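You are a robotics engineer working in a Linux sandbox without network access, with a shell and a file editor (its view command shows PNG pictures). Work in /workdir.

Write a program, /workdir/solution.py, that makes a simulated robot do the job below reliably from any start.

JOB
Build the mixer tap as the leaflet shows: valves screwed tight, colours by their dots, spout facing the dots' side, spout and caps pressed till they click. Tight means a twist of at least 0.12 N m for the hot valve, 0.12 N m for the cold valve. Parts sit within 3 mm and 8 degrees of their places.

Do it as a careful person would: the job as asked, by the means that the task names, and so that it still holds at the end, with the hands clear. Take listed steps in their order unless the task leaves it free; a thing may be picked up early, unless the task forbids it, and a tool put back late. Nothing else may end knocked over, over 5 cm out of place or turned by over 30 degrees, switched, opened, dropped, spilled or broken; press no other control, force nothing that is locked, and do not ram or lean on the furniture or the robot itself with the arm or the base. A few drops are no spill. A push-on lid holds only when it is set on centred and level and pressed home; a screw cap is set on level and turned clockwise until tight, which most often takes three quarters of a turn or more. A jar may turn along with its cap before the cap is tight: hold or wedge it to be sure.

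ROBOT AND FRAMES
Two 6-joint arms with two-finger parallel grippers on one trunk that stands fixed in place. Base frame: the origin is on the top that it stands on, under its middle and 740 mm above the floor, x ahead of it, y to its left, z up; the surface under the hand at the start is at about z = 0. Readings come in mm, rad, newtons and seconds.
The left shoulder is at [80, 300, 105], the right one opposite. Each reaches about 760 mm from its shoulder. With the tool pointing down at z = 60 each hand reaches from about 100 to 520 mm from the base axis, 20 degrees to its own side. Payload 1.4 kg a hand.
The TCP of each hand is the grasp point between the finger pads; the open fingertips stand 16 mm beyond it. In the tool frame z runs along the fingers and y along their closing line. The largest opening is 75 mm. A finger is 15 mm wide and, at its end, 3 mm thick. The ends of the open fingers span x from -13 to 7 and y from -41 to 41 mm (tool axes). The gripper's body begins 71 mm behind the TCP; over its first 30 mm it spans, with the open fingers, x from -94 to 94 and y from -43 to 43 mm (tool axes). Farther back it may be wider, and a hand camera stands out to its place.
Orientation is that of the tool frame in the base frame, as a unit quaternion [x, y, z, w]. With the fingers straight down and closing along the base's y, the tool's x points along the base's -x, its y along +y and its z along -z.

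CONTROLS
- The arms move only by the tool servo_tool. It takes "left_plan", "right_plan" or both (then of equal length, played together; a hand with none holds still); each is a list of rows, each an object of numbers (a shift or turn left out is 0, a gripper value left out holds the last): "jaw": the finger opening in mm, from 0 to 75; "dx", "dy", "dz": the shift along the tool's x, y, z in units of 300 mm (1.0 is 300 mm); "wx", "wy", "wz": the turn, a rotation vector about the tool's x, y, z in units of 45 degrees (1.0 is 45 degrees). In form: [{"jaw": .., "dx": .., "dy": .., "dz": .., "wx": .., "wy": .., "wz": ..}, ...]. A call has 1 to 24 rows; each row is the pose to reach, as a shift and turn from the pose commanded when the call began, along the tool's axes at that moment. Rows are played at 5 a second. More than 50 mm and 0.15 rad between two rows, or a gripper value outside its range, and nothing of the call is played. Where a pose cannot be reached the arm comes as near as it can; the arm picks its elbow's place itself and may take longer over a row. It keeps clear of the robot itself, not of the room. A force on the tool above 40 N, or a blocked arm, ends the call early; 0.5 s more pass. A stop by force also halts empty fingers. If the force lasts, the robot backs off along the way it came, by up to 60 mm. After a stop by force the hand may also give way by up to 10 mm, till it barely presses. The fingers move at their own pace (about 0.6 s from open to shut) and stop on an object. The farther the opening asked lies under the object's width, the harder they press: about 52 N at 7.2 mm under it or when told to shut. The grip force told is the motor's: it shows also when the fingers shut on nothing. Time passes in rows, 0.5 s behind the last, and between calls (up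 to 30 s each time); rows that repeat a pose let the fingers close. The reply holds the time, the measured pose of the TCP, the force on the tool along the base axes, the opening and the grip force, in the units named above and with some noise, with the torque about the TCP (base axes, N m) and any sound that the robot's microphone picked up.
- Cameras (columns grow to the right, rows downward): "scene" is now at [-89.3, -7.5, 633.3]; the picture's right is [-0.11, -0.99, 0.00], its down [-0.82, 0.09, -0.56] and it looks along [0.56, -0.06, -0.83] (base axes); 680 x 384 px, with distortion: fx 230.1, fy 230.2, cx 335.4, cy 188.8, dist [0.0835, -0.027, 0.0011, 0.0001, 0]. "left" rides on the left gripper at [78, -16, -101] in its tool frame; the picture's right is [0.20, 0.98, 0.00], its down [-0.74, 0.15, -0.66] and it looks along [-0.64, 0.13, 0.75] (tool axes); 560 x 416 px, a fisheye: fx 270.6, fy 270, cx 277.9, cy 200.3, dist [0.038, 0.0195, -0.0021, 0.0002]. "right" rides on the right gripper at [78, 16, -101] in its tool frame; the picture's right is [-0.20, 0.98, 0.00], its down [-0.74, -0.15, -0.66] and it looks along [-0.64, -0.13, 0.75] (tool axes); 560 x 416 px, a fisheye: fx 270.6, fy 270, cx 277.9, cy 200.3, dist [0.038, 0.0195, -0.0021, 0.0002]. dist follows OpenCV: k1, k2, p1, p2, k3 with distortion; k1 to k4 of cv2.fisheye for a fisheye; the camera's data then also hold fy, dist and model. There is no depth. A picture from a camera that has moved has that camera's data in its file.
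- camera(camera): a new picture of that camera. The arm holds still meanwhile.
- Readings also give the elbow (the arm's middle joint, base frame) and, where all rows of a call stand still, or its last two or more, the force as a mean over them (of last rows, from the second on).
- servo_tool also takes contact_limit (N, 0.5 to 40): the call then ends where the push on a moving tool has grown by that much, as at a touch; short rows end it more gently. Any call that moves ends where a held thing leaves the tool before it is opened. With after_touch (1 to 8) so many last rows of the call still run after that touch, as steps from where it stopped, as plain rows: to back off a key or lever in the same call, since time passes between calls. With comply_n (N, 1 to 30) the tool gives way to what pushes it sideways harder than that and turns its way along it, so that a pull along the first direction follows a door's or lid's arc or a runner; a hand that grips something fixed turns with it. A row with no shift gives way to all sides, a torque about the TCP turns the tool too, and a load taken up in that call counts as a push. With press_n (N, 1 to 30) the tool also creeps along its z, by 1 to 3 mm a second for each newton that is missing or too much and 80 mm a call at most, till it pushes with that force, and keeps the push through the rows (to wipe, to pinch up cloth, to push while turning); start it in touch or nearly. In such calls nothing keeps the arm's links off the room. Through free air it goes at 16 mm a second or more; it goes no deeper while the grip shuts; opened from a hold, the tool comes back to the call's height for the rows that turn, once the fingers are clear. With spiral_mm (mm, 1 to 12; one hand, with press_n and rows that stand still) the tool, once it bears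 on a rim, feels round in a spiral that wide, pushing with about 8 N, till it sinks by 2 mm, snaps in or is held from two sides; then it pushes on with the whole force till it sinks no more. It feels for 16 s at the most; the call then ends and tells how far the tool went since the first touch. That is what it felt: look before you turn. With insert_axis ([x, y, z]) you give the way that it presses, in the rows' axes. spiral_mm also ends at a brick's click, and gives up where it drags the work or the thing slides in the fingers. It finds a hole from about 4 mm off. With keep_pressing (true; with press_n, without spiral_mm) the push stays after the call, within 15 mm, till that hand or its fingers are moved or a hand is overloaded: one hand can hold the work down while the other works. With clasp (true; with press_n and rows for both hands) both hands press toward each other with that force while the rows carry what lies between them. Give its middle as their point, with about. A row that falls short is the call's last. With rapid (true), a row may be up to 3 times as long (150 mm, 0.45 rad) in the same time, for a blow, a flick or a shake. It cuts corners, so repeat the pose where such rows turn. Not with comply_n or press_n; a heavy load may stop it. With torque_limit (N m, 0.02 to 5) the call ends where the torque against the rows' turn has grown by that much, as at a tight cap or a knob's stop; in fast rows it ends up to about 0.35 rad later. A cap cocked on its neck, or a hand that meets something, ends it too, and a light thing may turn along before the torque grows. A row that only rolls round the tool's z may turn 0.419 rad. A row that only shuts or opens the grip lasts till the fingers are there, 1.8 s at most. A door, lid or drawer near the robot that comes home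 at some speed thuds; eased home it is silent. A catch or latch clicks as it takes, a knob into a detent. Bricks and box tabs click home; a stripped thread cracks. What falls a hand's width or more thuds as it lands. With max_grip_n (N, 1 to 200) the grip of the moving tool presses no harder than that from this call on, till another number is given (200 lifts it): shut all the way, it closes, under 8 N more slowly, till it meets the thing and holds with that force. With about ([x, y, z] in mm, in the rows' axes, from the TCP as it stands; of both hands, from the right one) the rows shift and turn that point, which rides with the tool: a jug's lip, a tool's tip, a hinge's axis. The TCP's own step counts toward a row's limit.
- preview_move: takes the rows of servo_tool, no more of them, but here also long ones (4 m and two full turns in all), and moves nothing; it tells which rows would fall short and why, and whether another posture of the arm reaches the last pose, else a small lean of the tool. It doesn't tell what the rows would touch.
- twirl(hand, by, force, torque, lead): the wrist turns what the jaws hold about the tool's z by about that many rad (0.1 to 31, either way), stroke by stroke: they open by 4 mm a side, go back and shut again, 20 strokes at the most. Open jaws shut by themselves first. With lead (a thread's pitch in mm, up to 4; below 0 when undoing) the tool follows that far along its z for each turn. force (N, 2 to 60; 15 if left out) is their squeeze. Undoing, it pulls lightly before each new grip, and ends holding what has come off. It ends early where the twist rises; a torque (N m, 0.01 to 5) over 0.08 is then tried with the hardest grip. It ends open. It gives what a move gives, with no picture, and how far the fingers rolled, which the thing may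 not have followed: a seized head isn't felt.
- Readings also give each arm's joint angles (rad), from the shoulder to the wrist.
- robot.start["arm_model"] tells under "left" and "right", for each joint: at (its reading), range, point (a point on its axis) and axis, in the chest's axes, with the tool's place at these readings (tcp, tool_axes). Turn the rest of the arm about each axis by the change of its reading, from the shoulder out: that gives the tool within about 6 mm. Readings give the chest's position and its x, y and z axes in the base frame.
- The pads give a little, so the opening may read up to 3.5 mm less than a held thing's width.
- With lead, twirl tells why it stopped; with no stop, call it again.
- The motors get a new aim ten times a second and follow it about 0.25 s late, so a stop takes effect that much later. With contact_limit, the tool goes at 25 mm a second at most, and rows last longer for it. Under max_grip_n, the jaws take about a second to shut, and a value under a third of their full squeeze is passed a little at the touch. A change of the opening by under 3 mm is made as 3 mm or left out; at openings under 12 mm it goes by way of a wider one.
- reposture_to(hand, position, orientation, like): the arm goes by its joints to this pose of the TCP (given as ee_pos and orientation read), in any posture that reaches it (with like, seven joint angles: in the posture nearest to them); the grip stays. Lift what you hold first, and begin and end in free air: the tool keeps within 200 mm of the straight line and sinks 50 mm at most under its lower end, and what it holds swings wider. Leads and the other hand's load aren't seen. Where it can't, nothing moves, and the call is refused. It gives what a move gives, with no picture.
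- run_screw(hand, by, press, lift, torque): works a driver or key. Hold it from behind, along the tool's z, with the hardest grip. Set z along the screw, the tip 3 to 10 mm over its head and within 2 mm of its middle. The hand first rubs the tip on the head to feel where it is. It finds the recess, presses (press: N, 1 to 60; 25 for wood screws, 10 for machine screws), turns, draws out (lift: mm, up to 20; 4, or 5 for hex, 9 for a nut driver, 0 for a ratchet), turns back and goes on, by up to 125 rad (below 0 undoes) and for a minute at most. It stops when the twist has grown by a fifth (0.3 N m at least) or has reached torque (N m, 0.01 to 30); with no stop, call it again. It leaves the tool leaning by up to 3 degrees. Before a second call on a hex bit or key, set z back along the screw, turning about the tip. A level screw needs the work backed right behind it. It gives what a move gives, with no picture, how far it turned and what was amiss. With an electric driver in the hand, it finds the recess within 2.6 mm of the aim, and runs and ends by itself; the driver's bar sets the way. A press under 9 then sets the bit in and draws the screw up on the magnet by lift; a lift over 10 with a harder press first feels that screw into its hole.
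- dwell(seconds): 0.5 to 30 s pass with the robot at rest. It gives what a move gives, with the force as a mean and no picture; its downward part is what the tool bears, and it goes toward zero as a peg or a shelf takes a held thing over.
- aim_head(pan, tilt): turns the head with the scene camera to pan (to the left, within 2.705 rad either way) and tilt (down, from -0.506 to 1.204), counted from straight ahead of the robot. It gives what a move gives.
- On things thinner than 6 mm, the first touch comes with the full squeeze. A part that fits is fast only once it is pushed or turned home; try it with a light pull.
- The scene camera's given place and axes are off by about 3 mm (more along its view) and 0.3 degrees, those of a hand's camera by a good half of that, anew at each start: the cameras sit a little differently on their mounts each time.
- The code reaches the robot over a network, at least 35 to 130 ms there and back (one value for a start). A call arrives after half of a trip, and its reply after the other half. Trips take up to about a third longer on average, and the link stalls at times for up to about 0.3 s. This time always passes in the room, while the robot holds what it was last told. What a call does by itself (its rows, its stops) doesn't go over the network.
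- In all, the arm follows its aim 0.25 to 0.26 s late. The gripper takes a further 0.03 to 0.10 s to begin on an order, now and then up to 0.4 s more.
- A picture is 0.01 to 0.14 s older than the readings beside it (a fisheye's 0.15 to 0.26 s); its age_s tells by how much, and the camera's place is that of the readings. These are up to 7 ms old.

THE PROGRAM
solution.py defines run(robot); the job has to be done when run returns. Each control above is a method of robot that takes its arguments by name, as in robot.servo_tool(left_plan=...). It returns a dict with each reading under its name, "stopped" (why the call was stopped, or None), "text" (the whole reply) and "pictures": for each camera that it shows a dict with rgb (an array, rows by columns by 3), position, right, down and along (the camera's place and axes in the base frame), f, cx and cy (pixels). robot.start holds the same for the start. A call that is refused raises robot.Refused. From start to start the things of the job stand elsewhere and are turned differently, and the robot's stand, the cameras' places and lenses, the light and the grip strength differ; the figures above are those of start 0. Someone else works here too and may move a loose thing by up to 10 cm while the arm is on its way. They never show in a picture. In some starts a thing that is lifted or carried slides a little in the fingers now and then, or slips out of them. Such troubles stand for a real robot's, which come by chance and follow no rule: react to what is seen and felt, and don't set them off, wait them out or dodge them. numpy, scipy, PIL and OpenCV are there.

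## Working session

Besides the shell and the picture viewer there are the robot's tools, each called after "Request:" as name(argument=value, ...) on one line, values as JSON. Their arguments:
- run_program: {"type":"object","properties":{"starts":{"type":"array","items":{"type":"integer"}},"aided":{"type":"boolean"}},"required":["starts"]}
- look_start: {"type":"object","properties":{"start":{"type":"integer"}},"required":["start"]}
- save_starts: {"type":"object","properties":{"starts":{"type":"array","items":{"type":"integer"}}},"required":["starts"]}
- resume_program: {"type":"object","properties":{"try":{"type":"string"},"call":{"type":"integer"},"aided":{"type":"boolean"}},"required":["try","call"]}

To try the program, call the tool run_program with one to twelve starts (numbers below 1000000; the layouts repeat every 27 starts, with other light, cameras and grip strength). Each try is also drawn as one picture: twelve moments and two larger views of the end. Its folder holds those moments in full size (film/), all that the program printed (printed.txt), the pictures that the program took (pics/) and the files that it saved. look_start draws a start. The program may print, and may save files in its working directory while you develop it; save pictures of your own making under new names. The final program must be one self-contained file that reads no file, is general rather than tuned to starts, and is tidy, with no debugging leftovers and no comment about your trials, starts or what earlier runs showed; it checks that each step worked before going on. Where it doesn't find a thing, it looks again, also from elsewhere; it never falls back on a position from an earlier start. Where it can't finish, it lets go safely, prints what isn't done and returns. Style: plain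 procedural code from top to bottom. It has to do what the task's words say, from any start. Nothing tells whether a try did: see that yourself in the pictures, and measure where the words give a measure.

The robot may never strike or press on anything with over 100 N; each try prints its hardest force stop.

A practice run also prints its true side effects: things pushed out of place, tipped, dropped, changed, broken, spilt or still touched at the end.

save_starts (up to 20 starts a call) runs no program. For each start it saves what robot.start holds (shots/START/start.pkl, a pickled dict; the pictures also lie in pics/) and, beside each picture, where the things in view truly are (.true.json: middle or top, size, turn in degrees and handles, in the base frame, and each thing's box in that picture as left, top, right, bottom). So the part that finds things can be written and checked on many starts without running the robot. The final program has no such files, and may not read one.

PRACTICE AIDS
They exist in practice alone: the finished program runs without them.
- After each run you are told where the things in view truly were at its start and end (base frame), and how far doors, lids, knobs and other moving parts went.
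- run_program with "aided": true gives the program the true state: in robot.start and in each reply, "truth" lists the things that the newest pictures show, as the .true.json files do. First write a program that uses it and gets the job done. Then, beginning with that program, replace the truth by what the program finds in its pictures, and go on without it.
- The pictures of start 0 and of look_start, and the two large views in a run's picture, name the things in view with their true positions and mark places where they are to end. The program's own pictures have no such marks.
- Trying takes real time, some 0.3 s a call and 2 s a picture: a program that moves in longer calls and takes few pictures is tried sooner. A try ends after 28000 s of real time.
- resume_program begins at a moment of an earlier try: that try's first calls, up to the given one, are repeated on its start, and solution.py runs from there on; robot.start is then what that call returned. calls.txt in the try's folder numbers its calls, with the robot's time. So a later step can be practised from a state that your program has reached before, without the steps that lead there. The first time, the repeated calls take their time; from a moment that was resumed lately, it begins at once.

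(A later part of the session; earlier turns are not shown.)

Request:
run_program(starts=[226,230,233,234,235,236,237,238,239,240,241,242], aided=false)

```text
start 226: the program ran to its end; ended at 1518 s after 760 calls; force stops 0; side effects: none; picture: runs/089_start226/film.png
truly, at the start (base frame, mm): valve cover middle [271.0, -46.0, 13.0], turned 115.0 degrees; cross handle middle [306.0, 478.0, 9.0], turned 170.0 degrees; valve cover middle [84.0, 156.0, 13.0], turned 10.0 degrees; cross handle middle [149.0, -245.0, 9.0], turned -10.0 degrees; hot valve middle [547.0, 181.0, 11.0], turned 0.0 degrees; index cap middle [70.0, 82.0, 6.0], turned -102.0 degrees; cold valve middle [600.0, 258.0, 11.0], turned -146.0 degrees; index cap middle [410.0, 305.0, 6.0], turned -18.0 degrees; spout middle [189.0, -104.0, 88.0], turned -135.0 degrees; tap leaflet middle [507.0, -113.0, 133.0], turned -136.0 degrees
truly, at the end (base frame, mm): valve cover middle [308.0, 166.0, 75.0], turned 131.0 degrees; cross handle middle [308.0, 166.0, 97.0], turned 133.0 degrees; valve cover middle [202.0, 60.0, 75.0], turned -94.0 degrees; cross handle middle [201.0, 60.0, 97.0], turned 138.0 degrees; index cap middle [308.0, 166.0, 113.0], turned -26.0 degrees; index cap middle [202.0, 60.0, 113.0], turned -54.0 degrees; spout middle [224.0, 143.0, 123.0], turned -135.0 degrees
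The tap is built.

start 230: the program ran to its end; ended at 1326 s after 680 calls; force stops 0; side effects: none; picture: runs/089_start230/film.png
truly, at the start (base frame, mm): valve cover middle [639.0, 179.0, 13.0], turned 112.0 degrees; cross handle middle [679.0, 336.0, 9.0], turned -77.0 degrees; valve cover middle [179.0, 173.0, 13.0], turned 27.0 degrees; cross handle middle [140.0, -167.0, 9.0], turned -155.0 degrees; hot valve middle [448.0, 125.0, 15.0], turned -59.0 degrees; index cap middle [106.0, -107.0, 6.0], turned -93.0 degrees; cold valve middle [601.0, 127.0, 11.0], turned 146.0 degrees; index cap middle [429.0, 335.0, 6.0], turned -99.0 degrees; spout middle [260.0, -104.0, 88.0], turned -135.0 degrees; tap leaflet middle [589.0, -110.0, 133.0], turned -134.0 degrees
truly, at the end (base frame, mm): valve cover middle [272.0, 61.0, 75.0], turned 113.0 degrees; cross handle middle [378.0, 166.0, 97.0], turned -138.0 degrees; valve cover middle [378.0, 166.0, 75.0], turned 133.0 degrees; cross handle middle [272.0, 60.0, 97.0], turned -131.0 degrees; index cap middle [378.0, 166.0, 113.0], turned -108.0 degrees; index cap middle [272.0, 60.0, 113.0], turned 170.0 degrees; spout middle [295.0, 143.0, 123.0], turned -135.0 degrees
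The tap is built.

start 233: the program ran to its end; ended at 1333 s after 691 calls; force stops 1, the hardest at 40 N; side effects: none; picture: runs/089_start233/film.png
truly, at the start (base frame, mm): valve cover middle [415.0, 304.0, 13.0], turned 0.0 degrees; cross handle middle [265.0, 397.0, 9.0], turned -117.0 degrees; valve cover middle [227.0, 179.0, 13.0], turned -30.0 degrees; cross handle middle [143.0, 5.0, 9.0], turned 5.0 degrees; hot valve middle [469.0, 75.0, 11.0], turned 169.0 degrees; index cap middle [210.0, -188.0, 6.0], turned -11.0 degrees; cold valve middle [605.0, 149.0, 11.0], turned -32.0 degrees; index cap middle [663.0, 164.0, 6.0], turned -148.0 degrees; spout middle [260.0, -104.0, 88.0], turned -135.0 degrees; tap leaflet middle [496.0, -169.0, 133.0], turned -145.0 degrees
truly, at the end (base frame, mm): valve cover middle [273.0, 60.0, 75.0], turned -27.0 degrees; cross handle middle [378.0, 166.0, 97.0], turned -136.0 degrees; valve cover middle [378.0, 166.0, 75.0], turned -90.0 degrees; cross handle middle [272.0, 60.0, 97.0], turned 45.0 degrees; index cap middle [378.0, 166.0, 113.0], turned 79.0 degrees; index cap middle [272.0, 60.0, 113.0], turned -164.0 degrees; spout middle [295.0, 143.0, 123.0], turned -134.0 degrees
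The tap is built.

start 234: the program ran to its end; ended at 1587 s after 784 calls; force stops 0; side effects: none; picture: runs/089_start234/film.png
truly, at the start (base frame, mm): valve cover middle [497.0, 493.0, 13.0], turned 103.0 degrees; cross handle middle [210.0, 215.0, 9.0], turned -178.0 degrees; valve cover middle [330.0, -239.0, 13.0], turned -39.0 degrees; cross handle middle [147.0, 29.0, 9.0], turned -79.0 degrees; hot valve middle [538.0, 79.0, 11.0], turned 63.0 degrees; index cap middle [29.0, -153.0, 6.0], turned -22.0 degrees; cold valve middle [647.0, 213.0, 11.0], turned 102.0 degrees; index cap middle [708.0, 318.0, 6.0], turned 65.0 degrees; spout middle [260.0, -104.0, 88.0], turned -135.0 degrees; tap leaflet middle [596.0, -64.0, 133.0], turned -134.0 degrees
truly, at the end (base frame, mm): valve cover middle [272.0, 60.0, 75.0], turned -62.0 degrees; cross handle middle [379.0, 166.0, 97.0], turned -137.0 degrees; valve cover middle [379.0, 166.0, 75.0], turned -83.0 degrees; cross handle middle [272.0, 60.0, 97.0], turned -42.0 degrees; index cap middle [272.0, 60.0, 113.0], turned 33.0 degrees; spout middle [295.0, 143.0, 123.0], turned -135.0 degrees
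The tap is built.

start 235: the program ran to its end; ended at 1268 s after 662 calls; force stops 0; side effects: none; picture: runs/089_start235/film.png
truly, at the start (base frame, mm): valve cover middle [240.0, 601.0, 13.0], turned 163.0 degrees; cross handle middle [447.0, 580.0, 9.0], turned 102.0 degrees; valve cover middle [27.0, 119.0, 13.0], turned -149.0 degrees; cross handle middle [213.0, -47.0, 9.0], turned -73.0 degrees; hot valve middle [327.0, 418.0, 11.0], turned 159.0 degrees; index cap middle [374.0, -137.0, 6.0], turned 39.0 degrees; cold valve middle [384.0, 645.0, 11.0], turned 179.0 degrees; index cap middle [287.0, 739.0, 6.0], turned 59.0 degrees; spout middle [357.0, 60.0, 88.0], turned -90.0 degrees; tap leaflet middle [563.0, 303.0, 133.0], turned -87.0 degrees
truly, at the end (base frame, mm): valve cover middle [250.0, 335.0, 75.0], turned 163.0 degrees; cross handle middle [250.0, 185.0, 98.0], turned 88.0 degrees; valve cover middle [250.0, 185.0, 75.0], turned 151.0 degrees; cross handle middle [250.0, 335.0, 97.0], turned 3.0 degrees; index cap middle [250.0, 335.0, 113.0], turned 131.0 degrees; index cap middle [250.0, 185.0, 113.0], turned -1.0 degrees; spout middle [208.0, 268.0, 123.0], turned -101.0 degrees
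The tap is built.

start 236: the program ran to its end; ended at 1243 s after 653 calls; force stops 0; side effects: none; picture: runs/089_start236/film.png
truly, at the start (base frame, mm): valve cover middle [293.0, 299.0, 13.0], turned -89.0 degrees; cross handle middle [473.0, 81.0, 9.0], turned -53.0 degrees; valve cover middle [197.0, -92.0, 13.0], turned 34.0 degrees; cross handle middle [228.0, 170.0, 9.0], turned 17.0 degrees; hot valve middle [658.0, 224.0, 11.0], turned 3.0 degrees; index cap middle [153.0, -6.0, 6.0], turned 172.0 degrees; cold valve middle [412.0, 373.0, 11.0], turned -34.0 degrees; index cap middle [400.0, 543.0, 6.0], turned 36.0 degrees; spout middle [295.0, -69.0, 88.0], turned -135.0 degrees; tap leaflet middle [694.0, 19.0, 133.0], turned -142.0 degrees
truly, at the end (base frame, mm): valve cover middle [414.0, 201.0, 75.0], turned -152.0 degrees; cross handle middle [307.0, 96.0, 97.0], turned -136.0 degrees; valve cover middle [308.0, 96.0, 75.0], turned 48.0 degrees; cross handle middle [414.0, 201.0, 97.0], turned 42.0 degrees; index cap middle [414.0, 202.0, 113.0], turned -82.0 degrees; index cap middle [308.0, 95.0, 113.0], turned -25.0 degrees; spout middle [331.0, 179.0, 123.0], turned -135.0 degrees
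The tap is built.

start 237: the program ran to its end; ended at 1639 s after 778 calls; force stops 0; side effects: none; picture: runs/089_start237/film.png
truly, at the start (base frame, mm): valve cover middle [569.0, 309.0, 13.0], turned 151.0 degrees; cross handle middle [235.0, 176.0, 9.0], turned 179.0 degrees; valve cover middle [346.0, -48.0, 13.0], turned 90.0 degrees; cross handle middle [105.0, 156.0, 9.0], turned 91.0 degrees; hot valve middle [498.0, 104.0, 11.0], turned 24.0 degrees; index cap middle [-41.0, -125.0, 6.0], turned 128.0 degrees; cold valve middle [607.0, 135.0, 11.0], turned 136.0 degrees; index cap middle [559.0, 392.0, 6.0], turned 138.0 degrees; spout middle [224.0, -139.0, 88.0], turned -135.0 degrees; tap leaflet middle [497.0, -186.0, 133.0], turned -143.0 degrees
truly, at the end (base frame, mm): valve cover middle [343.0, 131.0, 75.0], turned 76.0 degrees; cross handle middle [343.0, 131.0, 97.0], turned 137.0 degrees; valve cover middle [237.0, 25.0, 75.0], turned 60.0 degrees; cross handle middle [237.0, 24.0, 97.0], turned -135.0 degrees; index cap middle [343.0, 131.0, 113.0], turned 156.0 degrees; index cap middle [237.0, 25.0, 113.0], turned 50.0 degrees; spout middle [260.0, 108.0, 123.0], turned -135.0 degrees
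The tap is built.

start 238: the program ran to its end; ended at 1331 s after 688 calls; force stops 0; side effects: none; picture: runs/089_start238/film.png
truly, at the start (base frame, mm): valve cover middle [639.0, 321.0, 13.0], turned 62.0 degrees; cross handle middle [468.0, 494.0, 9.0], turned -2.0 degrees; valve cover middle [160.0, -34.0, 13.0], turned 105.0 degrees; cross handle middle [354.0, -54.0, 9.0], turned -161.0 degrees; hot valve middle [315.0, 275.0, 11.0], turned 111.0 degrees; index cap middle [69.0, -149.0, 6.0], turned 7.0 degrees; cold valve middle [431.0, 318.0, 11.0], turned 84.0 degrees; index cap middle [611.0, 450.0, 6.0], turned -106.0 degrees; spout middle [260.0, -104.0, 88.0], turned -135.0 degrees; tap leaflet middle [593.0, -114.0, 133.0], turned -131.0 degrees
truly, at the end (base frame, mm): valve cover middle [272.0, 60.0, 75.0], turned 92.0 degrees; cross handle middle [378.0, 166.0, 97.0], turned -43.0 degrees; valve cover middle [379.0, 166.0, 75.0], turned 161.0 degrees; cross handle middle [272.0, 60.0, 97.0], turned 135.0 degrees; index cap middle [378.0, 166.0, 113.0], turned 82.0 degrees; index cap middle [272.0, 60.0, 113.0], turned 180.0 degrees; spout middle [295.0, 144.0, 123.0], turned -135.0 degrees
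The tap is built.

start 239: the program ran to its end; ended at 1318 s after 680 calls; force stops 0; side effects: none; picture: runs/089_start239/film.png
truly, at the start (base frame, mm): valve cover middle [139.0, 516.0, 13.0], turned 179.0 degrees; cross handle middle [-33.0, 482.0, 9.0], turned -53.0 degrees; valve cover middle [150.0, -43.0, 13.0], turned 99.0 degrees; cross handle middle [358.0, -25.0, 9.0], turned -117.0 degrees; hot valve middle [364.0, 358.0, 11.0], turned -154.0 degrees; index cap middle [273.0, 12.0, 6.0], turned -137.0 degrees; cold valve middle [399.0, 534.0, 11.0], turned -139.0 degrees; index cap middle [214.0, 589.0, 6.0], turned -88.0 degrees; spout middle [357.0, 110.0, 88.0], turned -90.0 degrees; tap leaflet middle [582.0, 222.0, 133.0], turned -89.0 degrees
truly, at the end (base frame, mm): valve cover middle [250.0, 385.0, 75.0], turned -138.0 degrees; cross handle middle [250.0, 385.0, 97.0], turned -94.0 degrees; valve cover middle [250.0, 235.0, 75.0], turned 101.0 degrees; cross handle middle [250.0, 235.0, 97.0], turned -91.0 degrees; index cap middle [250.0, 385.0, 113.0], turned -2.0 degrees; index cap middle [250.0, 235.0, 113.0], turned 152.0 degrees; spout middle [207.0, 311.0, 123.0], turned -91.0 degrees
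The tap is built.

start 240: the program ran to its end; ended at 1357 s after 694 calls; force stops 0; side effects: none; picture: runs/089_start240/film.png
truly, at the start (base frame, mm): valve cover middle [192.0, 381.0, 13.0], turned 164.0 degrees; cross handle middle [255.0, 542.0, 9.0], turned 3.0 degrees; valve cover middle [126.0, -73.0, 13.0], turned -8.0 degrees; cross handle middle [331.0, 141.0, 9.0], turned 31.0 degrees; hot valve middle [423.0, 371.0, 11.0], turned 29.0 degrees; index cap middle [-66.0, 85.0, 6.0], turned -144.0 degrees; cold valve middle [354.0, 463.0, 11.0], turned 0.0 degrees; index cap middle [444.0, 448.0, 6.0], turned -147.0 degrees; spout middle [189.0, 37.0, 88.0], turned -135.0 degrees; tap leaflet middle [446.0, 2.0, 133.0], turned -139.0 degrees
truly, at the end (base frame, mm): valve cover middle [201.0, 202.0, 75.0], turned 72.0 degrees; cross handle middle [308.0, 307.0, 97.0], turned -137.0 degrees; valve cover middle [308.0, 307.0, 75.0], turned 83.0 degrees; cross handle middle [202.0, 202.0, 97.0], turned 43.0 degrees; index cap middle [308.0, 308.0, 113.0], turned -83.0 degrees; index cap middle [202.0, 202.0, 113.0], turned -162.0 degrees; spout middle [225.0, 285.0, 123.0], turned -135.0 degrees
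The tap is built.

start 241: the program ran to its end; ended at 1324 s after 705 calls; force stops 0; side effects: none; picture: runs/089_start241/film.png
truly, at the start (base frame, mm): valve cover middle [500.0, 117.0, 13.0], turned -80.0 degrees; cross handle middle [191.0, 219.0, 9.0], turned -7.0 degrees; valve cover middle [158.0, -64.0, 13.0], turned -77.0 degrees; cross handle middle [405.0, 22.0, 9.0], turned 159.0 degrees; hot valve middle [567.0, 97.0, 11.0], turned 43.0 degrees; index cap middle [145.0, -162.0, 6.0], turned -146.0 degrees; cold valve middle [638.0, 188.0, 11.0], turned -130.0 degrees; index cap middle [551.0, 341.0, 6.0], turned -47.0 degrees; spout middle [260.0, -104.0, 88.0], turned -135.0 degrees; tap leaflet middle [587.0, -131.0, 133.0], turned -136.0 degrees
truly, at the end (base frame, mm): valve cover middle [273.0, 60.0, 75.0], turned -112.0 degrees; cross handle middle [378.0, 166.0, 97.0], turned 43.0 degrees; valve cover middle [378.0, 166.0, 75.0], turned 27.0 degrees; cross handle middle [273.0, 60.0, 97.0], turned 131.0 degrees; index cap middle [378.0, 166.0, 113.0], turned 140.0 degrees; index cap middle [272.0, 60.0, 113.0], turned -105.0 degrees; spout middle [295.0, 143.0, 123.0], turned -135.0 degrees
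The tap is built.

start 242: the program ran to its end; ended at 1360 s after 702 calls; force stops 0; side effects: none; picture: runs/089_start242/film.png
truly, at the start (base frame, mm): valve cover middle [517.0, 583.0, 13.0], turned 24.0 degrees; cross handle middle [402.0, 92.0, 9.0], turned -82.0 degrees; valve cover middle [330.0, 49.0, 13.0], turned 24.0 degrees; cross handle middle [280.0, -14.0, 9.0], turned 140.0 degrees; hot valve middle [496.0, 173.0, 11.0], turned -5.0 degrees; index cap middle [51.0, -80.0, 6.0], turned -153.0 degrees; cold valve middle [650.0, 177.0, 11.0], turned -119.0 degrees; index cap middle [487.0, 513.0, 6.0], turned 34.0 degrees; spout middle [224.0, -69.0, 88.0], turned -135.0 degrees; tap leaflet middle [520.0, -88.0, 133.0], turned -138.0 degrees
truly, at the end (base frame, mm): valve cover middle [343.0, 202.0, 75.0], turned 26.0 degrees; cross handle middle [343.0, 202.0, 97.0], turned -132.0 degrees; valve cover middle [237.0, 96.0, 75.0], turned -81.0 degrees; cross handle middle [237.0, 95.0, 97.0], turned 136.0 degrees; index cap middle [343.0, 202.0, 113.0], turned -127.0 degrees; index cap middle [237.0, 95.0, 113.0], turned -161.0 degrees; spout middle [260.0, 179.0, 123.0], turned -135.0 degrees
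The tap is built.
```

```bash
cd /workdir; ls runs/089_start235; cat runs/089_start235/printed.txt; ls runs/089_start235/pics | tail -30; wc -l src/*.py solution.py
```

```text
calls.txt
film
film.png
pics
printed.txt
solution.py
The tap is built.
642_left.json
642_left.png
644_left.json
644_left.png
647_left.json
647_left.png
652_right.json
652_right.png
663_right.json
663_right.png
667_right.json
667_right.png
668_right.json
668_right.png
671_left.json
671_left.png
686_right.json
686_right.png
687_left.json
687_left.png
702_right.json
702_right.png
708_left.json
708_left.png
710_left.json
710_left.png
713_left.json
713_left.png
715_left.json
715_left.png
   175 src/a_kin.py
   302 src/b_space.py
   319 src/c_plan.py
   151 src/d_move.py
   161 src/e_picture.py
   128 src/f_search.py
   209 src/g_outline.py
    63 src/h_survey.py
   110 src/i_calibrate.py
   305 src/j_find.py
   254 src/k_handle.py
   525 src/l_mount.py
    28 src/z_run.py
  2730 solution.py
  5460 total
```

```bash
cd /workdir; cat src/l_mount.py src/z_run.py
```

```text
# ------------------------------------------------------------------ putting parts in their places

# Offsets for one attempt at a seat after another, along and across the direction in which the held part's place is least sure.
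OFFSETS = [(0, 0), (0, 0), (0, 0), (-2, 0), (2, 0), (0, 2), (0, -2), (-4.5, 0), (4.5, 0)]
# The most doubt in its place with which a part is fed in without a further view.
SURE = {"valve": 0.9, "cover": 3.0, "handle": 1.2, "cap": 1.2, "spout": 0.7}
THREAD, PITCH = 5.0, 5.0 / 3
FLATS = np.pi / 3
TIGHT = 0.3
CLICKING = ("cap", "spout")
SQUARE = np.radians(4)


def board_in(picture):
    """The board as this picture shows it, and the doubt in that: near the hand it is truer than the calibration."""
    board, fit = WORLD["board"], measure_board(picture, False, 0.42, 15)
    return (fit["pose"], 2 * fit["cov"]) if fit else (board, doubt(board, picture["eye"], 2, 0.6))


def push_down(hand, force, **options):
    down = (read_pose(hand)[1].T @ -UP).tolist()
    send(hand, [ARM[hand]["aim"] or read_pose(hand)] * 10, press_n=force, insert_axis=down, **options)


def bear(hand, push, axes):
    """A step toward pushing straight down with this force, while the soft joints try to turn the tool from these axes."""
    force, now = np.array(NOW[hand + "_ft_force"]), read_pose(hand)
    aim = ARM[hand]["aim"] or now
    shift = unit(force * FLAT) * np.clip(0.7 * (length(force * FLAT) - 2), 0, 8) + np.clip(0.9 * (force[2] - push), -8, 8) * UP
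    return send(hand, [(aim[0] + shift, turn(0.6 * turn_vector(axes @ now[1].T)) @ aim[1])] * 2)


def ease_off(hand, axes):
    """Gives way till the tool hardly presses any more, but no higher than the arm can have been bent."""
    start, bent = read_pose(hand)[0], 0.5 * NOW[hand + "_ft_force"][2] + 1
    aside = 8 + 0.5 * length(NOW[hand + "_ft_force"])
    for step in range(12):
        force, (position, turned) = np.array(NOW[hand + "_ft_force"]), read_pose(hand)
        if force[2] < 5 and length(force * FLAT) < 9 or (position - start)[2] > bent or length((position - start) * FLAT) > aside:
            break
        bear(hand, 1.5, axes if step < 3 else turned)


def coax(hand, home, axes):
    """Gives way sideways to the chamfer of a socket on which the held part is held up. True if it then sinks home."""
    start = tool_pose(hand)[0][2]
    for _ in range(4):
        if start - home[0][2] < 6 or not bear(hand, 6, axes):
            break
        if tool_pose(hand)[0][2] < start - 2.5:
            return lower(hand, home, patience=6, guided=True)
    return False


def least_sure(cov):
    """The largest level spread of a place, and its direction."""
    values, vectors = np.linalg.eigh(cov[..., :2, :2])
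    return np.sqrt(values[..., 1]), vectors[..., 1]


def watch(hand, point, merit):
    """Brings the free hand to a view of a point on the held part. merit rates the camera's places; zero won't do."""
    other = OTHER[hand]
    views = [view_options(other, point, near, far, openness=10) for near, far in ((140, 300), (300, 600))]
    q, score = (np.concatenate(values) for values in zip(*views))
    if not (ARM[other]["calibrated"] and len(q)):
        return False
    lowered, worth = moved(arm_solids(hand, joints(hand)), (-30 * UP, np.eye(3))), merit(true_camera(other, q)[0])
    score = np.where((worth > 0) & (clearance(other, q, 75, lowered)[:, 1] > 14), score + 8 * worth, -99)
    return any(score[k] > -50 and travel(other, q[k], 75) for k in np.argsort(-score)[:2])


def observe(hand, camera, board, cov):
    """Measures the held part against the board in a new picture. Returns the doubt left; None if it doesn't show."""
    picture = photograph(camera)
    seen, blur = board_in(picture)
    return measure_held(hand, picture, cov, carried(blur, held_pose(hand)[0] - seen[0]), chain(seen, inverse(board)))


def locate_held(hand, board, cov, views):
    """Measures the held part with both hands' cameras, and from up to so many new views while its place is in doubt."""
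    def merit(eyes):
        way = held_pose(hand)[0] - eyes
        along = way[:, :, None] * way[:, None]
        error = (length(way)[:, None, None] ** 2 * np.eye(3) - along) / 500 ** 2 + along / 60 ** 2
        after = least_sure(np.linalg.inv(np.linalg.inv(cov[:3, :3]) + np.linalg.inv(error)))[0]
        return np.maximum(0.85 - after / least_sure(cov)[0], 0)

    def looked(camera):
        left = observe(hand, camera, board, cov)
        return cov if left is None else left

    cov = looked(hand)
    if not is_parked(OTHER[hand]):
        cov = looked(OTHER[hand])
    for _ in range(views):
        if least_sure(cov)[0] < SURE[ARM[hand]["held"]["kind"]] or not watch(hand, held_pose(hand)[0] + 6 * UP, merit):
            break
        cov = looked(OTHER[hand])
    return cov


def feed(hand, seat):
    """Feeds the held part past the mouth of its seat, which is given in the board's frame.

    True if it shows there, or if a valve stays behind and the fingers slide up to its stem as they rise."""
    part, board = ARM[hand]["held"], WORLD["board"]
    kind, entry = part["kind"], ENTRY_Z[part["kind"]]

    def tool_at(z, aside=0):
        return shifted(chain(chain(board, (seat[0] * FLAT + z * UP, seat[1])), inverse(part["in_hand"])), aside)

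    def stirred(cov, slide, pivot):
        return cov + grip_doubt(hand, slide, pivot) + doubt(seat, seat[0], slide / 2, 0.2)

    if not (reach(hand, tool_at(entry + HOVER + 3)) and holding(hand)):
        return False
    board, cov = board_in(photograph(hand))[0], np.zeros((6, 6))
    for attempt in range(len(OFFSETS)):
        along, across = OFFSETS[WORLD["misses"] % len(OFFSETS)]
        for views in (2, 1, 0):
            cov = locate_held(hand, board, stirred(cov, 2.5, 3) if views == 2 and attempt % 3 == 0 else stirred(cov, 0.4, 0.2), views)
            way = np.r_[least_sure(cov)[1], 0]
            aside = along * way + across * np.cross(UP, way)
            goal, tool = tool_at(entry + HOVER, aside), tool_pose(hand)
            q, room = joints_for(hand, tool_at(seat[0][2]))
            if length(turn_vector(goal[1] @ tool[1].T)) > 0.17 or room < 0 or clearance(hand, q, opening(hand), table_solids()).min() < -3:
                return False
            settle(hand, goal, 0.7)
            if length((goal[0] - tool[0]) * FLAT) < 2.5:
                break
        axes, width = read_pose(hand)[1], opening(hand)
        sank = lower(hand, tool_at(entry - 1, aside), patience=4.5, firm=6) or NOW[hand + "_ft_force"][2] < 5
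        home = tool_at(seat[0][2] + (2 if kind == "spout" else -2))
        sank = sank and (lower(hand, home, patience=6, guided=True) or kind in ("valve", "spout") and coax(hand, home, axes))
        if not sank and kind == "valve" and WORLD["misses"] > 1:
            push_down(hand, 5, spiral_mm=4)
        if NOW["clicked"]:
            return True
        if not holding(hand):
            return False
        ease_off(hand, axes)
        cov = locate_held(hand, board, stirred(cov, 1.5, 2), 0)
        foot = chain(inverse(board), held_pose(hand))[0]
        if foot[2] < PAST[kind] and length((foot - seat[0]) * FLAT) < (4 if kind == "cap" else 6):
            return True
        WORLD["misses"] += 1
        if abs(foot[2] - entry) < 6:
            gain = cov[2] / (cov[2, 2] + 0.5)
            part["in_hand"] = chain(inverse(tool_pose(hand)), nudged(held_pose(hand), gain * (entry + 0.3 - foot[2])))
            cov = cov - np.outer(gain, cov[2])
        nudge(hand, (entry + HOVER - foot[2]) * UP)
        settle(hand, shifted(tool_pose(hand), (entry + HOVER + 2 - held_pose(hand)[0][2]) * UP), 2)
        if kind == "valve" and 3 < opening(hand) < width - 8:
            return True
    return False


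def front_error(hand, part):
    """How far the free hand's camera shows the held spout turned from facing the dots' side; None if it shows it too poorly."""
    seen = off_seat(photograph(OTHER[hand]), part, [0.4, 0.4, 2], 1.2, np.radians(np.arange(-15, 16, 3)))
    return seen["yaw"] if seen and seen["blur"] < np.radians(1) else None


def face_front(hand, part):
    """Turns the spout, gripped loose in its socket, till its outlet is straight ahead. True if the free hand has it in view.

    From close above a lean can't be told from a turn, so it is sighted from well before or behind."""
    foot, axes = part["pose"]
    outlet, start, error = foot + axes @ SPOUT_LINE[-2], tool_pose(hand), None

    def merit(eyes):
        in_line = np.maximum(3 * length(np.cross(unit(outlet - eyes), axes[:, 0])) - 2.2, 0.01)
        return in_line * (length((eyes - foot) * FLAT) > 200)

    for _ in range(4):
        if error is None and watch(hand, outlet, merit):
            error = front_error(hand, part)
    for _ in range(4):
        if abs(error or 0) > np.radians(1.5):
            settle(hand, swung(start, foot, yaw_of(tool_pose(hand)[1] @ start[1].T) - 0.7 * error), 3)
            error = front_error(hand, part)
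    return error is not None


def press_home(hand, part):
    """Pushes the held part down, harder step by step, till there is a click. Then takes the push off.

    The push tends to turn the spout, which the click locks, so the free hand watches it meanwhile."""
    watched = part["kind"] == "spout" and not NOW["clicked"] and face_front(hand, part)
    (start, axes), push, twist = read_pose(hand), 6.0, 0.0
    leeway = np.array([8, 8, 32] if part["kind"] == "cap" else [16, 16, 32])
    for step in range(45):
        if NOW["clicked"] or length((read_pose(hand)[0] - start) / leeway) > 1 or not bear(hand, push, rot(2, twist) @ axes):
            break
        push += 2 if length(NOW[hand + "_ft_force"] * FLAT) < 7 else 0.3
        if watched and step % 2 and not NOW["clicked"]:
            twist = np.clip(twist - 0.6 * np.clip(front_error(hand, part) or 0, -0.04, 0.04), -0.09, 0.09)
    ease_off(hand, axes)
    park(OTHER[hand])


def release(plan):
    set_jaw(plan["hand"], plan["jaw"])
    slide(plan["hand"], backed(tool_pose(plan["hand"]), BACK_OFF), fresh=True)


def on_axis(in_hand):
    """Whether a grip lies on the part's own axis, so that a push goes straight down it."""
    return length(inverse(in_hand)[0] * FLAT) < 18


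def share_of_turn(pick, foot, angle, solids):
    """How much of a turn about a part's foot the arm can make with this grasp, and still let go."""
    tools = swung(pick["tool"], foot, angle * np.arange(1, 13) / 12)
    ratings = [rate(pick["hand"], way, pick["jaw"], solids) for way in (tools, backed(tools, BACK_OFF))]
    return np.cumprod(np.min(ratings, 0) > -50).mean()


def take_again(part, pose, angle=0.0):
    """Grips a part that stands on the board at this pose, to turn it by an angle or else to press it. Returns the grasp, or None."""
    kind, plans = part["kind"], []
    for hand in working_hands():
        solids = obstacles(hand, part, other=PARK)
        plans += [dict(pick, share=share_of_turn(pick, pose[0], angle, solids) if angle else float(on_axis(pick["in_hand"])))
                  for pick in picks(hand, part, pose, solids)]
    plan = max((pick for pick in plans if pick["share"]), default=None,
               key=lambda pick: pick["score"] + 8 * pick["share"] - 8 * pick["tool"][1][2, 2] * (kind != "spout") + RANDOM.random() / 2)
    hand = plan and plan["hand"]
    if not (plan and park(OTHER[hand]) and reach(hand, backed(plan["tool"], BACK_OFF), plan["jaw"])):
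        return None
    tool = chain(board_in(photograph(hand))[0], chain(inverse(WORLD["board"]), plan["tool"]))
    if close_in(hand, tool) and abs(set_jaw(hand, 0, GRIP[kind]) - plan["width"]) < 5:
        return plan
    release(plan)
    return None


def turn_by(part, pose, angle):
    """Turns a part that stands on the board at this pose by as much of an angle as one stroke allows. Returns that much."""
    plan = take_again(part, pose, angle)
    if not plan:
        return 0.0
    hand, angle = plan["hand"], angle * plan["share"]
    tool = tool_pose(hand)
    tools = swung(tool, chain(tool, plan["in_hand"])[0], np.linspace(0, angle, int(abs(angle) / 0.1) + 2)[1:])
    if send(hand, [as_read(hand, step) for step in zip(*tools)], fresh=True):
        settle(hand, some(tools, -1), 1)
    gone = yaw_of(tool_pose(hand)[1] @ tool[1].T)
    release(plan)
    return gone


def off_front(pose):
    """The turn that would make the spout face the dots' side."""
    return yaw_of(WORLD["board"][1] @ pose[1].T)


def turn_to_front(part):
    """Turns the spout, while it is loose in its socket, stroke by stroke till it shows about facing the dots' side."""
    for _ in range(8):
        foot = part["pose"][0]
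        picture = not part["clicked"] and look_at(middle("spout", part["pose"]), 220, 320, part)
        seen = picture and off_seat(picture, part, [0.4, 0.4, 2], 1.5, np.radians(np.arange(-48, 49, 6)))
        if seen and seen["blur"] < np.radians(3):
            part["pose"] = swung(part["pose"], foot, seen["yaw"])
        angle = off_front(part["pose"])
        if abs(angle) < 0.1:
            part["pose"] = foot, WORLD["board"][1]
            return True
        if not part["clicked"]:
            part["pose"] = swung(part["pose"], foot, turn_by(part, shifted(part["pose"], 2 * UP), angle))
    return False


def press_again(part, high):
    """Presses a part home that stands this high over its seat."""
    plan = take_again(part, shifted(part["pose"], high * UP))
    if plan:
        if part["kind"] in CLICKING:
            press_home(plan["hand"], part)
        else:
            axes = read_pose(plan["hand"])[1]
            push_down(plan["hand"], 6, spiral_mm=3)
            ease_off(plan["hand"], axes)
        release(plan)


def nut_shows(picture, foot):
    """Whether the brass of a valve's nut shows where a cover with its foot here would hide it."""
    facing = 9.5 * rot(2, np.radians([-45, -22, 0, 22, 45])) @ unit((picture["eye"] - foot) * FLAT)
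    return evidence([picture], foot + np.vstack([facing + z * UP for z in (5, 9, 13)]), "brass").mean() > -0.1


def off_seat(picture, part, shifts=(0.4, 0.4, 5), tilt=0.5, turns=(0,)):
    """How far over its seat a picture shows a part, how far turned, and the doubt in that turn. None if it isn't there."""
    kind, board = part["kind"], board_in(picture)[0]
    seat = chain(board, chain(inverse(WORLD["board"]), part["pose"]))
    others = table_solids(part, WORLD["board"]) + moved(SOLIDS["board"], board)
    cov = doubt(seat, seat[0], shifts, [tilt, tilt, 5])
    fits = [seek_outline(picture, kind, part["side"], (seat[0], rot(2, angle) @ seat[1]), cov, others, 4 + 2 * shifts[2])
            for angle in turns]
    fit = max(fits, key=lambda fit: fit["merit"])
    high = (fit["pose"][0] - seat[0])[2]
    if fit["share"] < LEAST_SHARE[kind] or high < -5 and kind != "spout" or kind == "cover" and high < 5 and nut_shows(picture, seat[0]):
        return None
    return dict(high=high, yaw=yaw_of(fit["pose"][1] @ seat[1].T), blur=np.sqrt(fit["cov"][5, 5]))


def checked_height(part):
    """How far over its seat a part stands, as the nearer hand or else a view from elsewhere shows it; None if it isn't there."""
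    hand = min(working_hands(), key=lambda hand: length(tool_pose(hand)[0] - part["pose"][0]))
    seen = off_seat(photograph(hand), part) if length(tool_pose(hand)[0] - part["pose"][0]) < 200 else None
    for near, far in ((150, 220), (200, 280)):
        if seen is None or seen["high"] > 2.5:
            picture = look_at(middle(part["kind"], part["pose"]), near, far, part)
            seen = picture and off_seat(picture, part) or seen
    return seen and seen["high"]


def seat_of(kind, side):
    return chain(WORLD["board"], (np.array([SOCKET_X[side], 0, SEAT_Z[kind]]), np.eye(3)))


def look_on_seat(kind, side):
    """Counts a part that has gone missing as seated if it shows on its seat."""
    part = dict(kind=kind, side=side if kind in ("valve", "cap") else None, pose=seat_of(kind, side), seated=(kind, side),
                clicked=NOW["clicked"])
    WORLD["parts"].append(part)
    if checked_height(part) is None:
        forget(part)


def square_up(part):
    """Looks at a mounted handle, and turns it back if two views in a row show that it isn't square to the board.

    False if it was last seen well out of square."""
    foot, yaws, out = part["pose"][0], [], 0
    for _ in range(10):
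        picture = look_at(foot + 33 * UP, 130, 210)
        seen = picture and off_seat(picture, part, [0.4, 0.4, 0.6], 0.5, np.radians(np.arange(-40, 41, 10)))
        yaws += [seen["yaw"]] if seen else []
        if seen and len(yaws) > 1 and abs(yaws[-1] - yaws[-2]) < 1.5 * SQUARE:
            out = np.mean(yaws[-4:])
            if abs(out) < SQUARE:
                break
            if turn_by(part, swung(part["pose"], foot, out), -out):
                yaws, out = [], 0
    return abs(out) < 2 * SQUARE


def nut_grips(board, side, yaws, lean, high):
    """Tool poses that hold the nut of a valve standing this high over its seat."""
    foot = board[0] + board[1] @ [SOCKET_X[side], 0, SEAT_Z["valve"]] + np.reshape(high, (-1, 1)) * UP
    return around(foot + 27.5 * UP, tool_axes(yaws, lean), foot[:, 2] + 23.5)


def stroke_plan(side):
    """The hand, lean, first heading and sweep that turn a valve farthest at one go."""
    yaws, options = np.radians(np.arange(360, -360, -5.0)), []
    for hand in SIDE:
        solids = obstacles(hand, other=PARK)
        for lean in np.radians([0, 12, 24, 36, 48, -12]):
            low, high = (nut_grips(WORLD["board"], side, yaws, lean, z) for z in (1, THREAD))
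            good = (rate(hand, low, 42, solids) > -2) & (rate(hand, backed(high, BACK_OFF), 42, solids) > -2.5)
            run = 0
            for yaw, usable_here in zip(yaws, good & ARM[hand]["calibrated"]):
                run = run + 1 if usable_here else 0
                sweep = np.radians(5 * (run - 1))
                options.append((min(sweep, 3.7) - 2.5 * abs(lean) + 0.1 * sweep, hand, lean, yaw + sweep, sweep))
    return max((option for option in options if option[4] > 0.65), default=[0])[1:]


def screw_down(part):
    """Turns a valve clockwise, stroke by stroke, till it twice resists with a firm twist."""
    side, plan = part["side"], stroke_plan(part["side"])
    if not plan:
        return False
    hand, lean, first, sweep = plan
    board, turned = WORLD["board"], 0.0

    def grips(yaws, turns):
        return nut_grips(board, side, np.atleast_1d(yaws), lean, np.maximum(THREAD - PITCH * turns / (2 * np.pi) - 0.5, 0))

    def swing(start, end, turns, **options):
        yaws = np.linspace(start, end, int(abs(end - start) / 0.135) + 2)[1:]
        poses = zip(*grips(yaws, turns + max(start - end, 0) * np.linspace(0, 1, len(yaws))))
        return send(hand, [as_read(hand, pose) for pose in poses], **options)

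    if not (park(OTHER[hand]) and reach(hand, backed(some(grips(first, 0), 0), BACK_OFF), 42)):
        return False
    board, yaw, stops = board_in(photograph(hand))[0], first, 0
    for _ in range(40):
        if turned > 5 * 2 * np.pi or not settle(hand, some(grips(yaw, turned), 0), 1) or not 19 < set_jaw(hand, 0, 30) < 27:
            break
        end = max(first - sweep, yaw - 3.45)
        while stops < 2 and yaw > end + 0.25:
            before = tool_pose(hand)[1]
            free = swing(yaw, end, turned, torque_limit=TIGHT)
            gone = yaw - end if free else -turn_vector(tool_pose(hand)[1] @ before.T)[2]
            resisted = "torque" in (NOW["stopped"] or "")
            yaw, turned, stops = yaw - gone, turned + gone, 0 if not resisted else stops + 1 if gone < 0.35 else 1
            if not resisted:
                break
        if stops == 2:
            break
        set_jaw(hand, 42)
        back = min(yaw + FLATS * max(np.floor((first - yaw) / FLATS + 0.01), 1), first)
        swing(yaw, back, turned, fresh=True)
        yaw = back
    set_jaw(hand, 42)
    slide(hand, backed(tool_pose(hand), BACK_OFF), fresh=True)
    return stops == 2


def make_fast(part):
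    """Screws or presses a part down on its seat till it shows there and is tight or has clicked. False if it won't."""
    NOW["clicked"] = part["clicked"]
    for _ in range(6):
        tight = part["kind"] != "valve" or screw_down(part)
        high = checked_height(part)
        if part["kind"] in CLICKING and NOW["clicked"]:
            return True
        if high is None:
            count_as_fallen(part, part["pose"][0])
            return False
        if part["kind"] not in CLICKING and tight and high < 2.5:
            return True
        if part["kind"] != "valve":
            press_again(part, max(high, 1.5))
    return False


def put_in_place(hand, side, loosely):
    """Takes the held part to its seat and lets it go there. One that clicks is pressed first, unless it is to stay loose.

    A cap that doesn't click may not be on its stem at all, so it is lifted and fed anew."""
    part, NOW["clicked"] = ARM[hand]["held"], False
    kind, misses = part["kind"], WORLD["misses"]
    for _ in range(3):
        score, seat = best_seat(hand, kind, side, part["in_hand"], part["width"], obstacles(hand))
        fed = score > -50 and feed(hand, chain(inverse(WORLD["board"]), seat))
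        if fed and kind == "cap":
            park(OTHER[hand])
            press_home(hand, part)
            fed = NOW["clicked"]
            if not fed:
                nudge(hand, 15 * UP)
        if fed or not holding(hand) or kind != "spout" and WORLD["misses"] >= misses + len(OFFSETS):
            break
    if fed and kind == "spout" and not loosely and on_axis(part["in_hand"]) and abs(off_front(seat)) < 0.1:
        press_home(hand, dict(part, pose=seat))
    park(OTHER[hand])
    if fed:
        part.update(seated=(kind, side), clicked=NOW["clicked"])
        let_go(hand, shifted(seat, -THREAD * UP * (kind == "valve")))
    elif not is_known(part) and length(WORLD["search_centre"] - seat_of(kind, side)[0] * FLAT) < 60:
        look_on_seat(kind, side)


def plan_for(parts, side):
    """The part to take next and how: straight to its seat, by way of a better spot, or first dragged out of a tight place."""
    tight = []
    for planner in (lambda part: onward_plan(part, part["pose"], side), lambda part: detour_plan(part, side), swing_plan, drag_plan):
        plans = [(part, plan) for part in parts for plan in [planner(part)] if plan]
        for part, plan in sorted(plans, key=lambda pair: -pair[1]["score"]):
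            easy = plan["score"] > -3.3 or "spot" in plan and plan["ease"] > -2.6 or part["kind"] == "spout"
            if plan["gain"] > 0.3 + 0.5 * part.get("drags", 0) if "gain" in plan else easy:
                return part, plan
            tight.append((part, plan))
    return tight[0] if tight else (None, None)


def mount(kind, side, loosely=False):
    """Finds a part of this kind and gets it to its seat, trying again after whatever goes amiss on the way.

    A part that isn't on the table counts as lost, and is then sought on top of the fixtures too.
    Where the spout on its stand bars the way to a part, it waits loosely in its socket till its turn comes."""
    searches, dead_ends, WORLD["misses"], WORLD["lost"], NOW["clicked"] = 0, 0, 0, None, False
    for _ in range(40):
        for hand in SIDE:
            set_aside(hand)
        for part in [part for part in WORLD["parts"] if part["seated"] == (kind, side)]:
            done = (kind != "spout" or turn_to_front(part)) and (loosely or make_fast(part))
            if done or is_known(part):
                return done
        parts = find_parts(kind, side, 1)
        if not parts:
            searches += 1
            if searches > 2:
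                return False
            WORLD["fallen"].add(kind)
            WORLD["lost"] = kind
            search_again(WORLD["search_centre"])
            look_on_seat(kind, side)
            continue
        unchecked = [part for part in parts if kind == "handle" and kind in WORLD["fallen"] and "upturned" not in part]
        if unchecked:
            unchecked[0]["upturned"] = is_upturned(unchecked[0])
            continue
        part, plan = plan_for(parts, side)
        if not plan or plan.get("gain", 9) < 0.6:
            gaps = [length(spout["pose"][0] - parts[0]["pose"][0]) for spout in loose_parts("spout") if spout is not parts[0]]
            if min(gaps, default=999) < 250 and mount("spout", None, True):
                continue
        if not plan:
            dead_ends += 1
            if dead_ends > 8:
                return False
            for part in parts:
                part["range"] = 0 if part.get("in_stand") else 999
            continue
        hand, part["lay"] = plan["hand"], part["pose"]
        if "way" in plan:
            drag(part, plan)
            continue
        if not pick_up(part, plan):
            continue
        if "spot" in plan:
            put_down(hand, plan["spot"])
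        else:
            put_in_place(hand, side, loosely)
    return False


def carry_out(kind, side):
    """Does one step of the leaflet, and begins it anew if a fit or a plan breaks down in its arithmetic."""
    for _ in range(3):
        try:
            return mount(kind, side)
        except (ValueError, IndexError, TypeError) as error:
            print(f"Beginning the {kind} anew after: {error}")
    return False


def run(robot):
    NOW.update(robot.start, robot=robot)
    note_mounts(robot.start)
    for hand in SIDE:
        raise_arm(hand)
    left_over, square = list(STEPS), {}
    if survey_station() and survey_parts():
        while left_over and carry_out(*left_over[0]):
            kind, side = left_over.pop(0)
            for part in WORLD["parts"] if kind in CLICKING else ():
                if part["seated"] and part["kind"] == "handle" and side in (None, part["seated"][1]):
                    square[part["seated"][1]] = square_up(part)
        for hand in SIDE:
            set_aside(hand)
            park(hand)
    faults = [f"the {side} {kind}" if side else f"the {kind}" for kind, side in left_over]
    faults += [f"squaring the {side} handle" for side in square if not square[side]]
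    print("Not done: " + ", ".join(faults) if faults else "The tap is built.")
```

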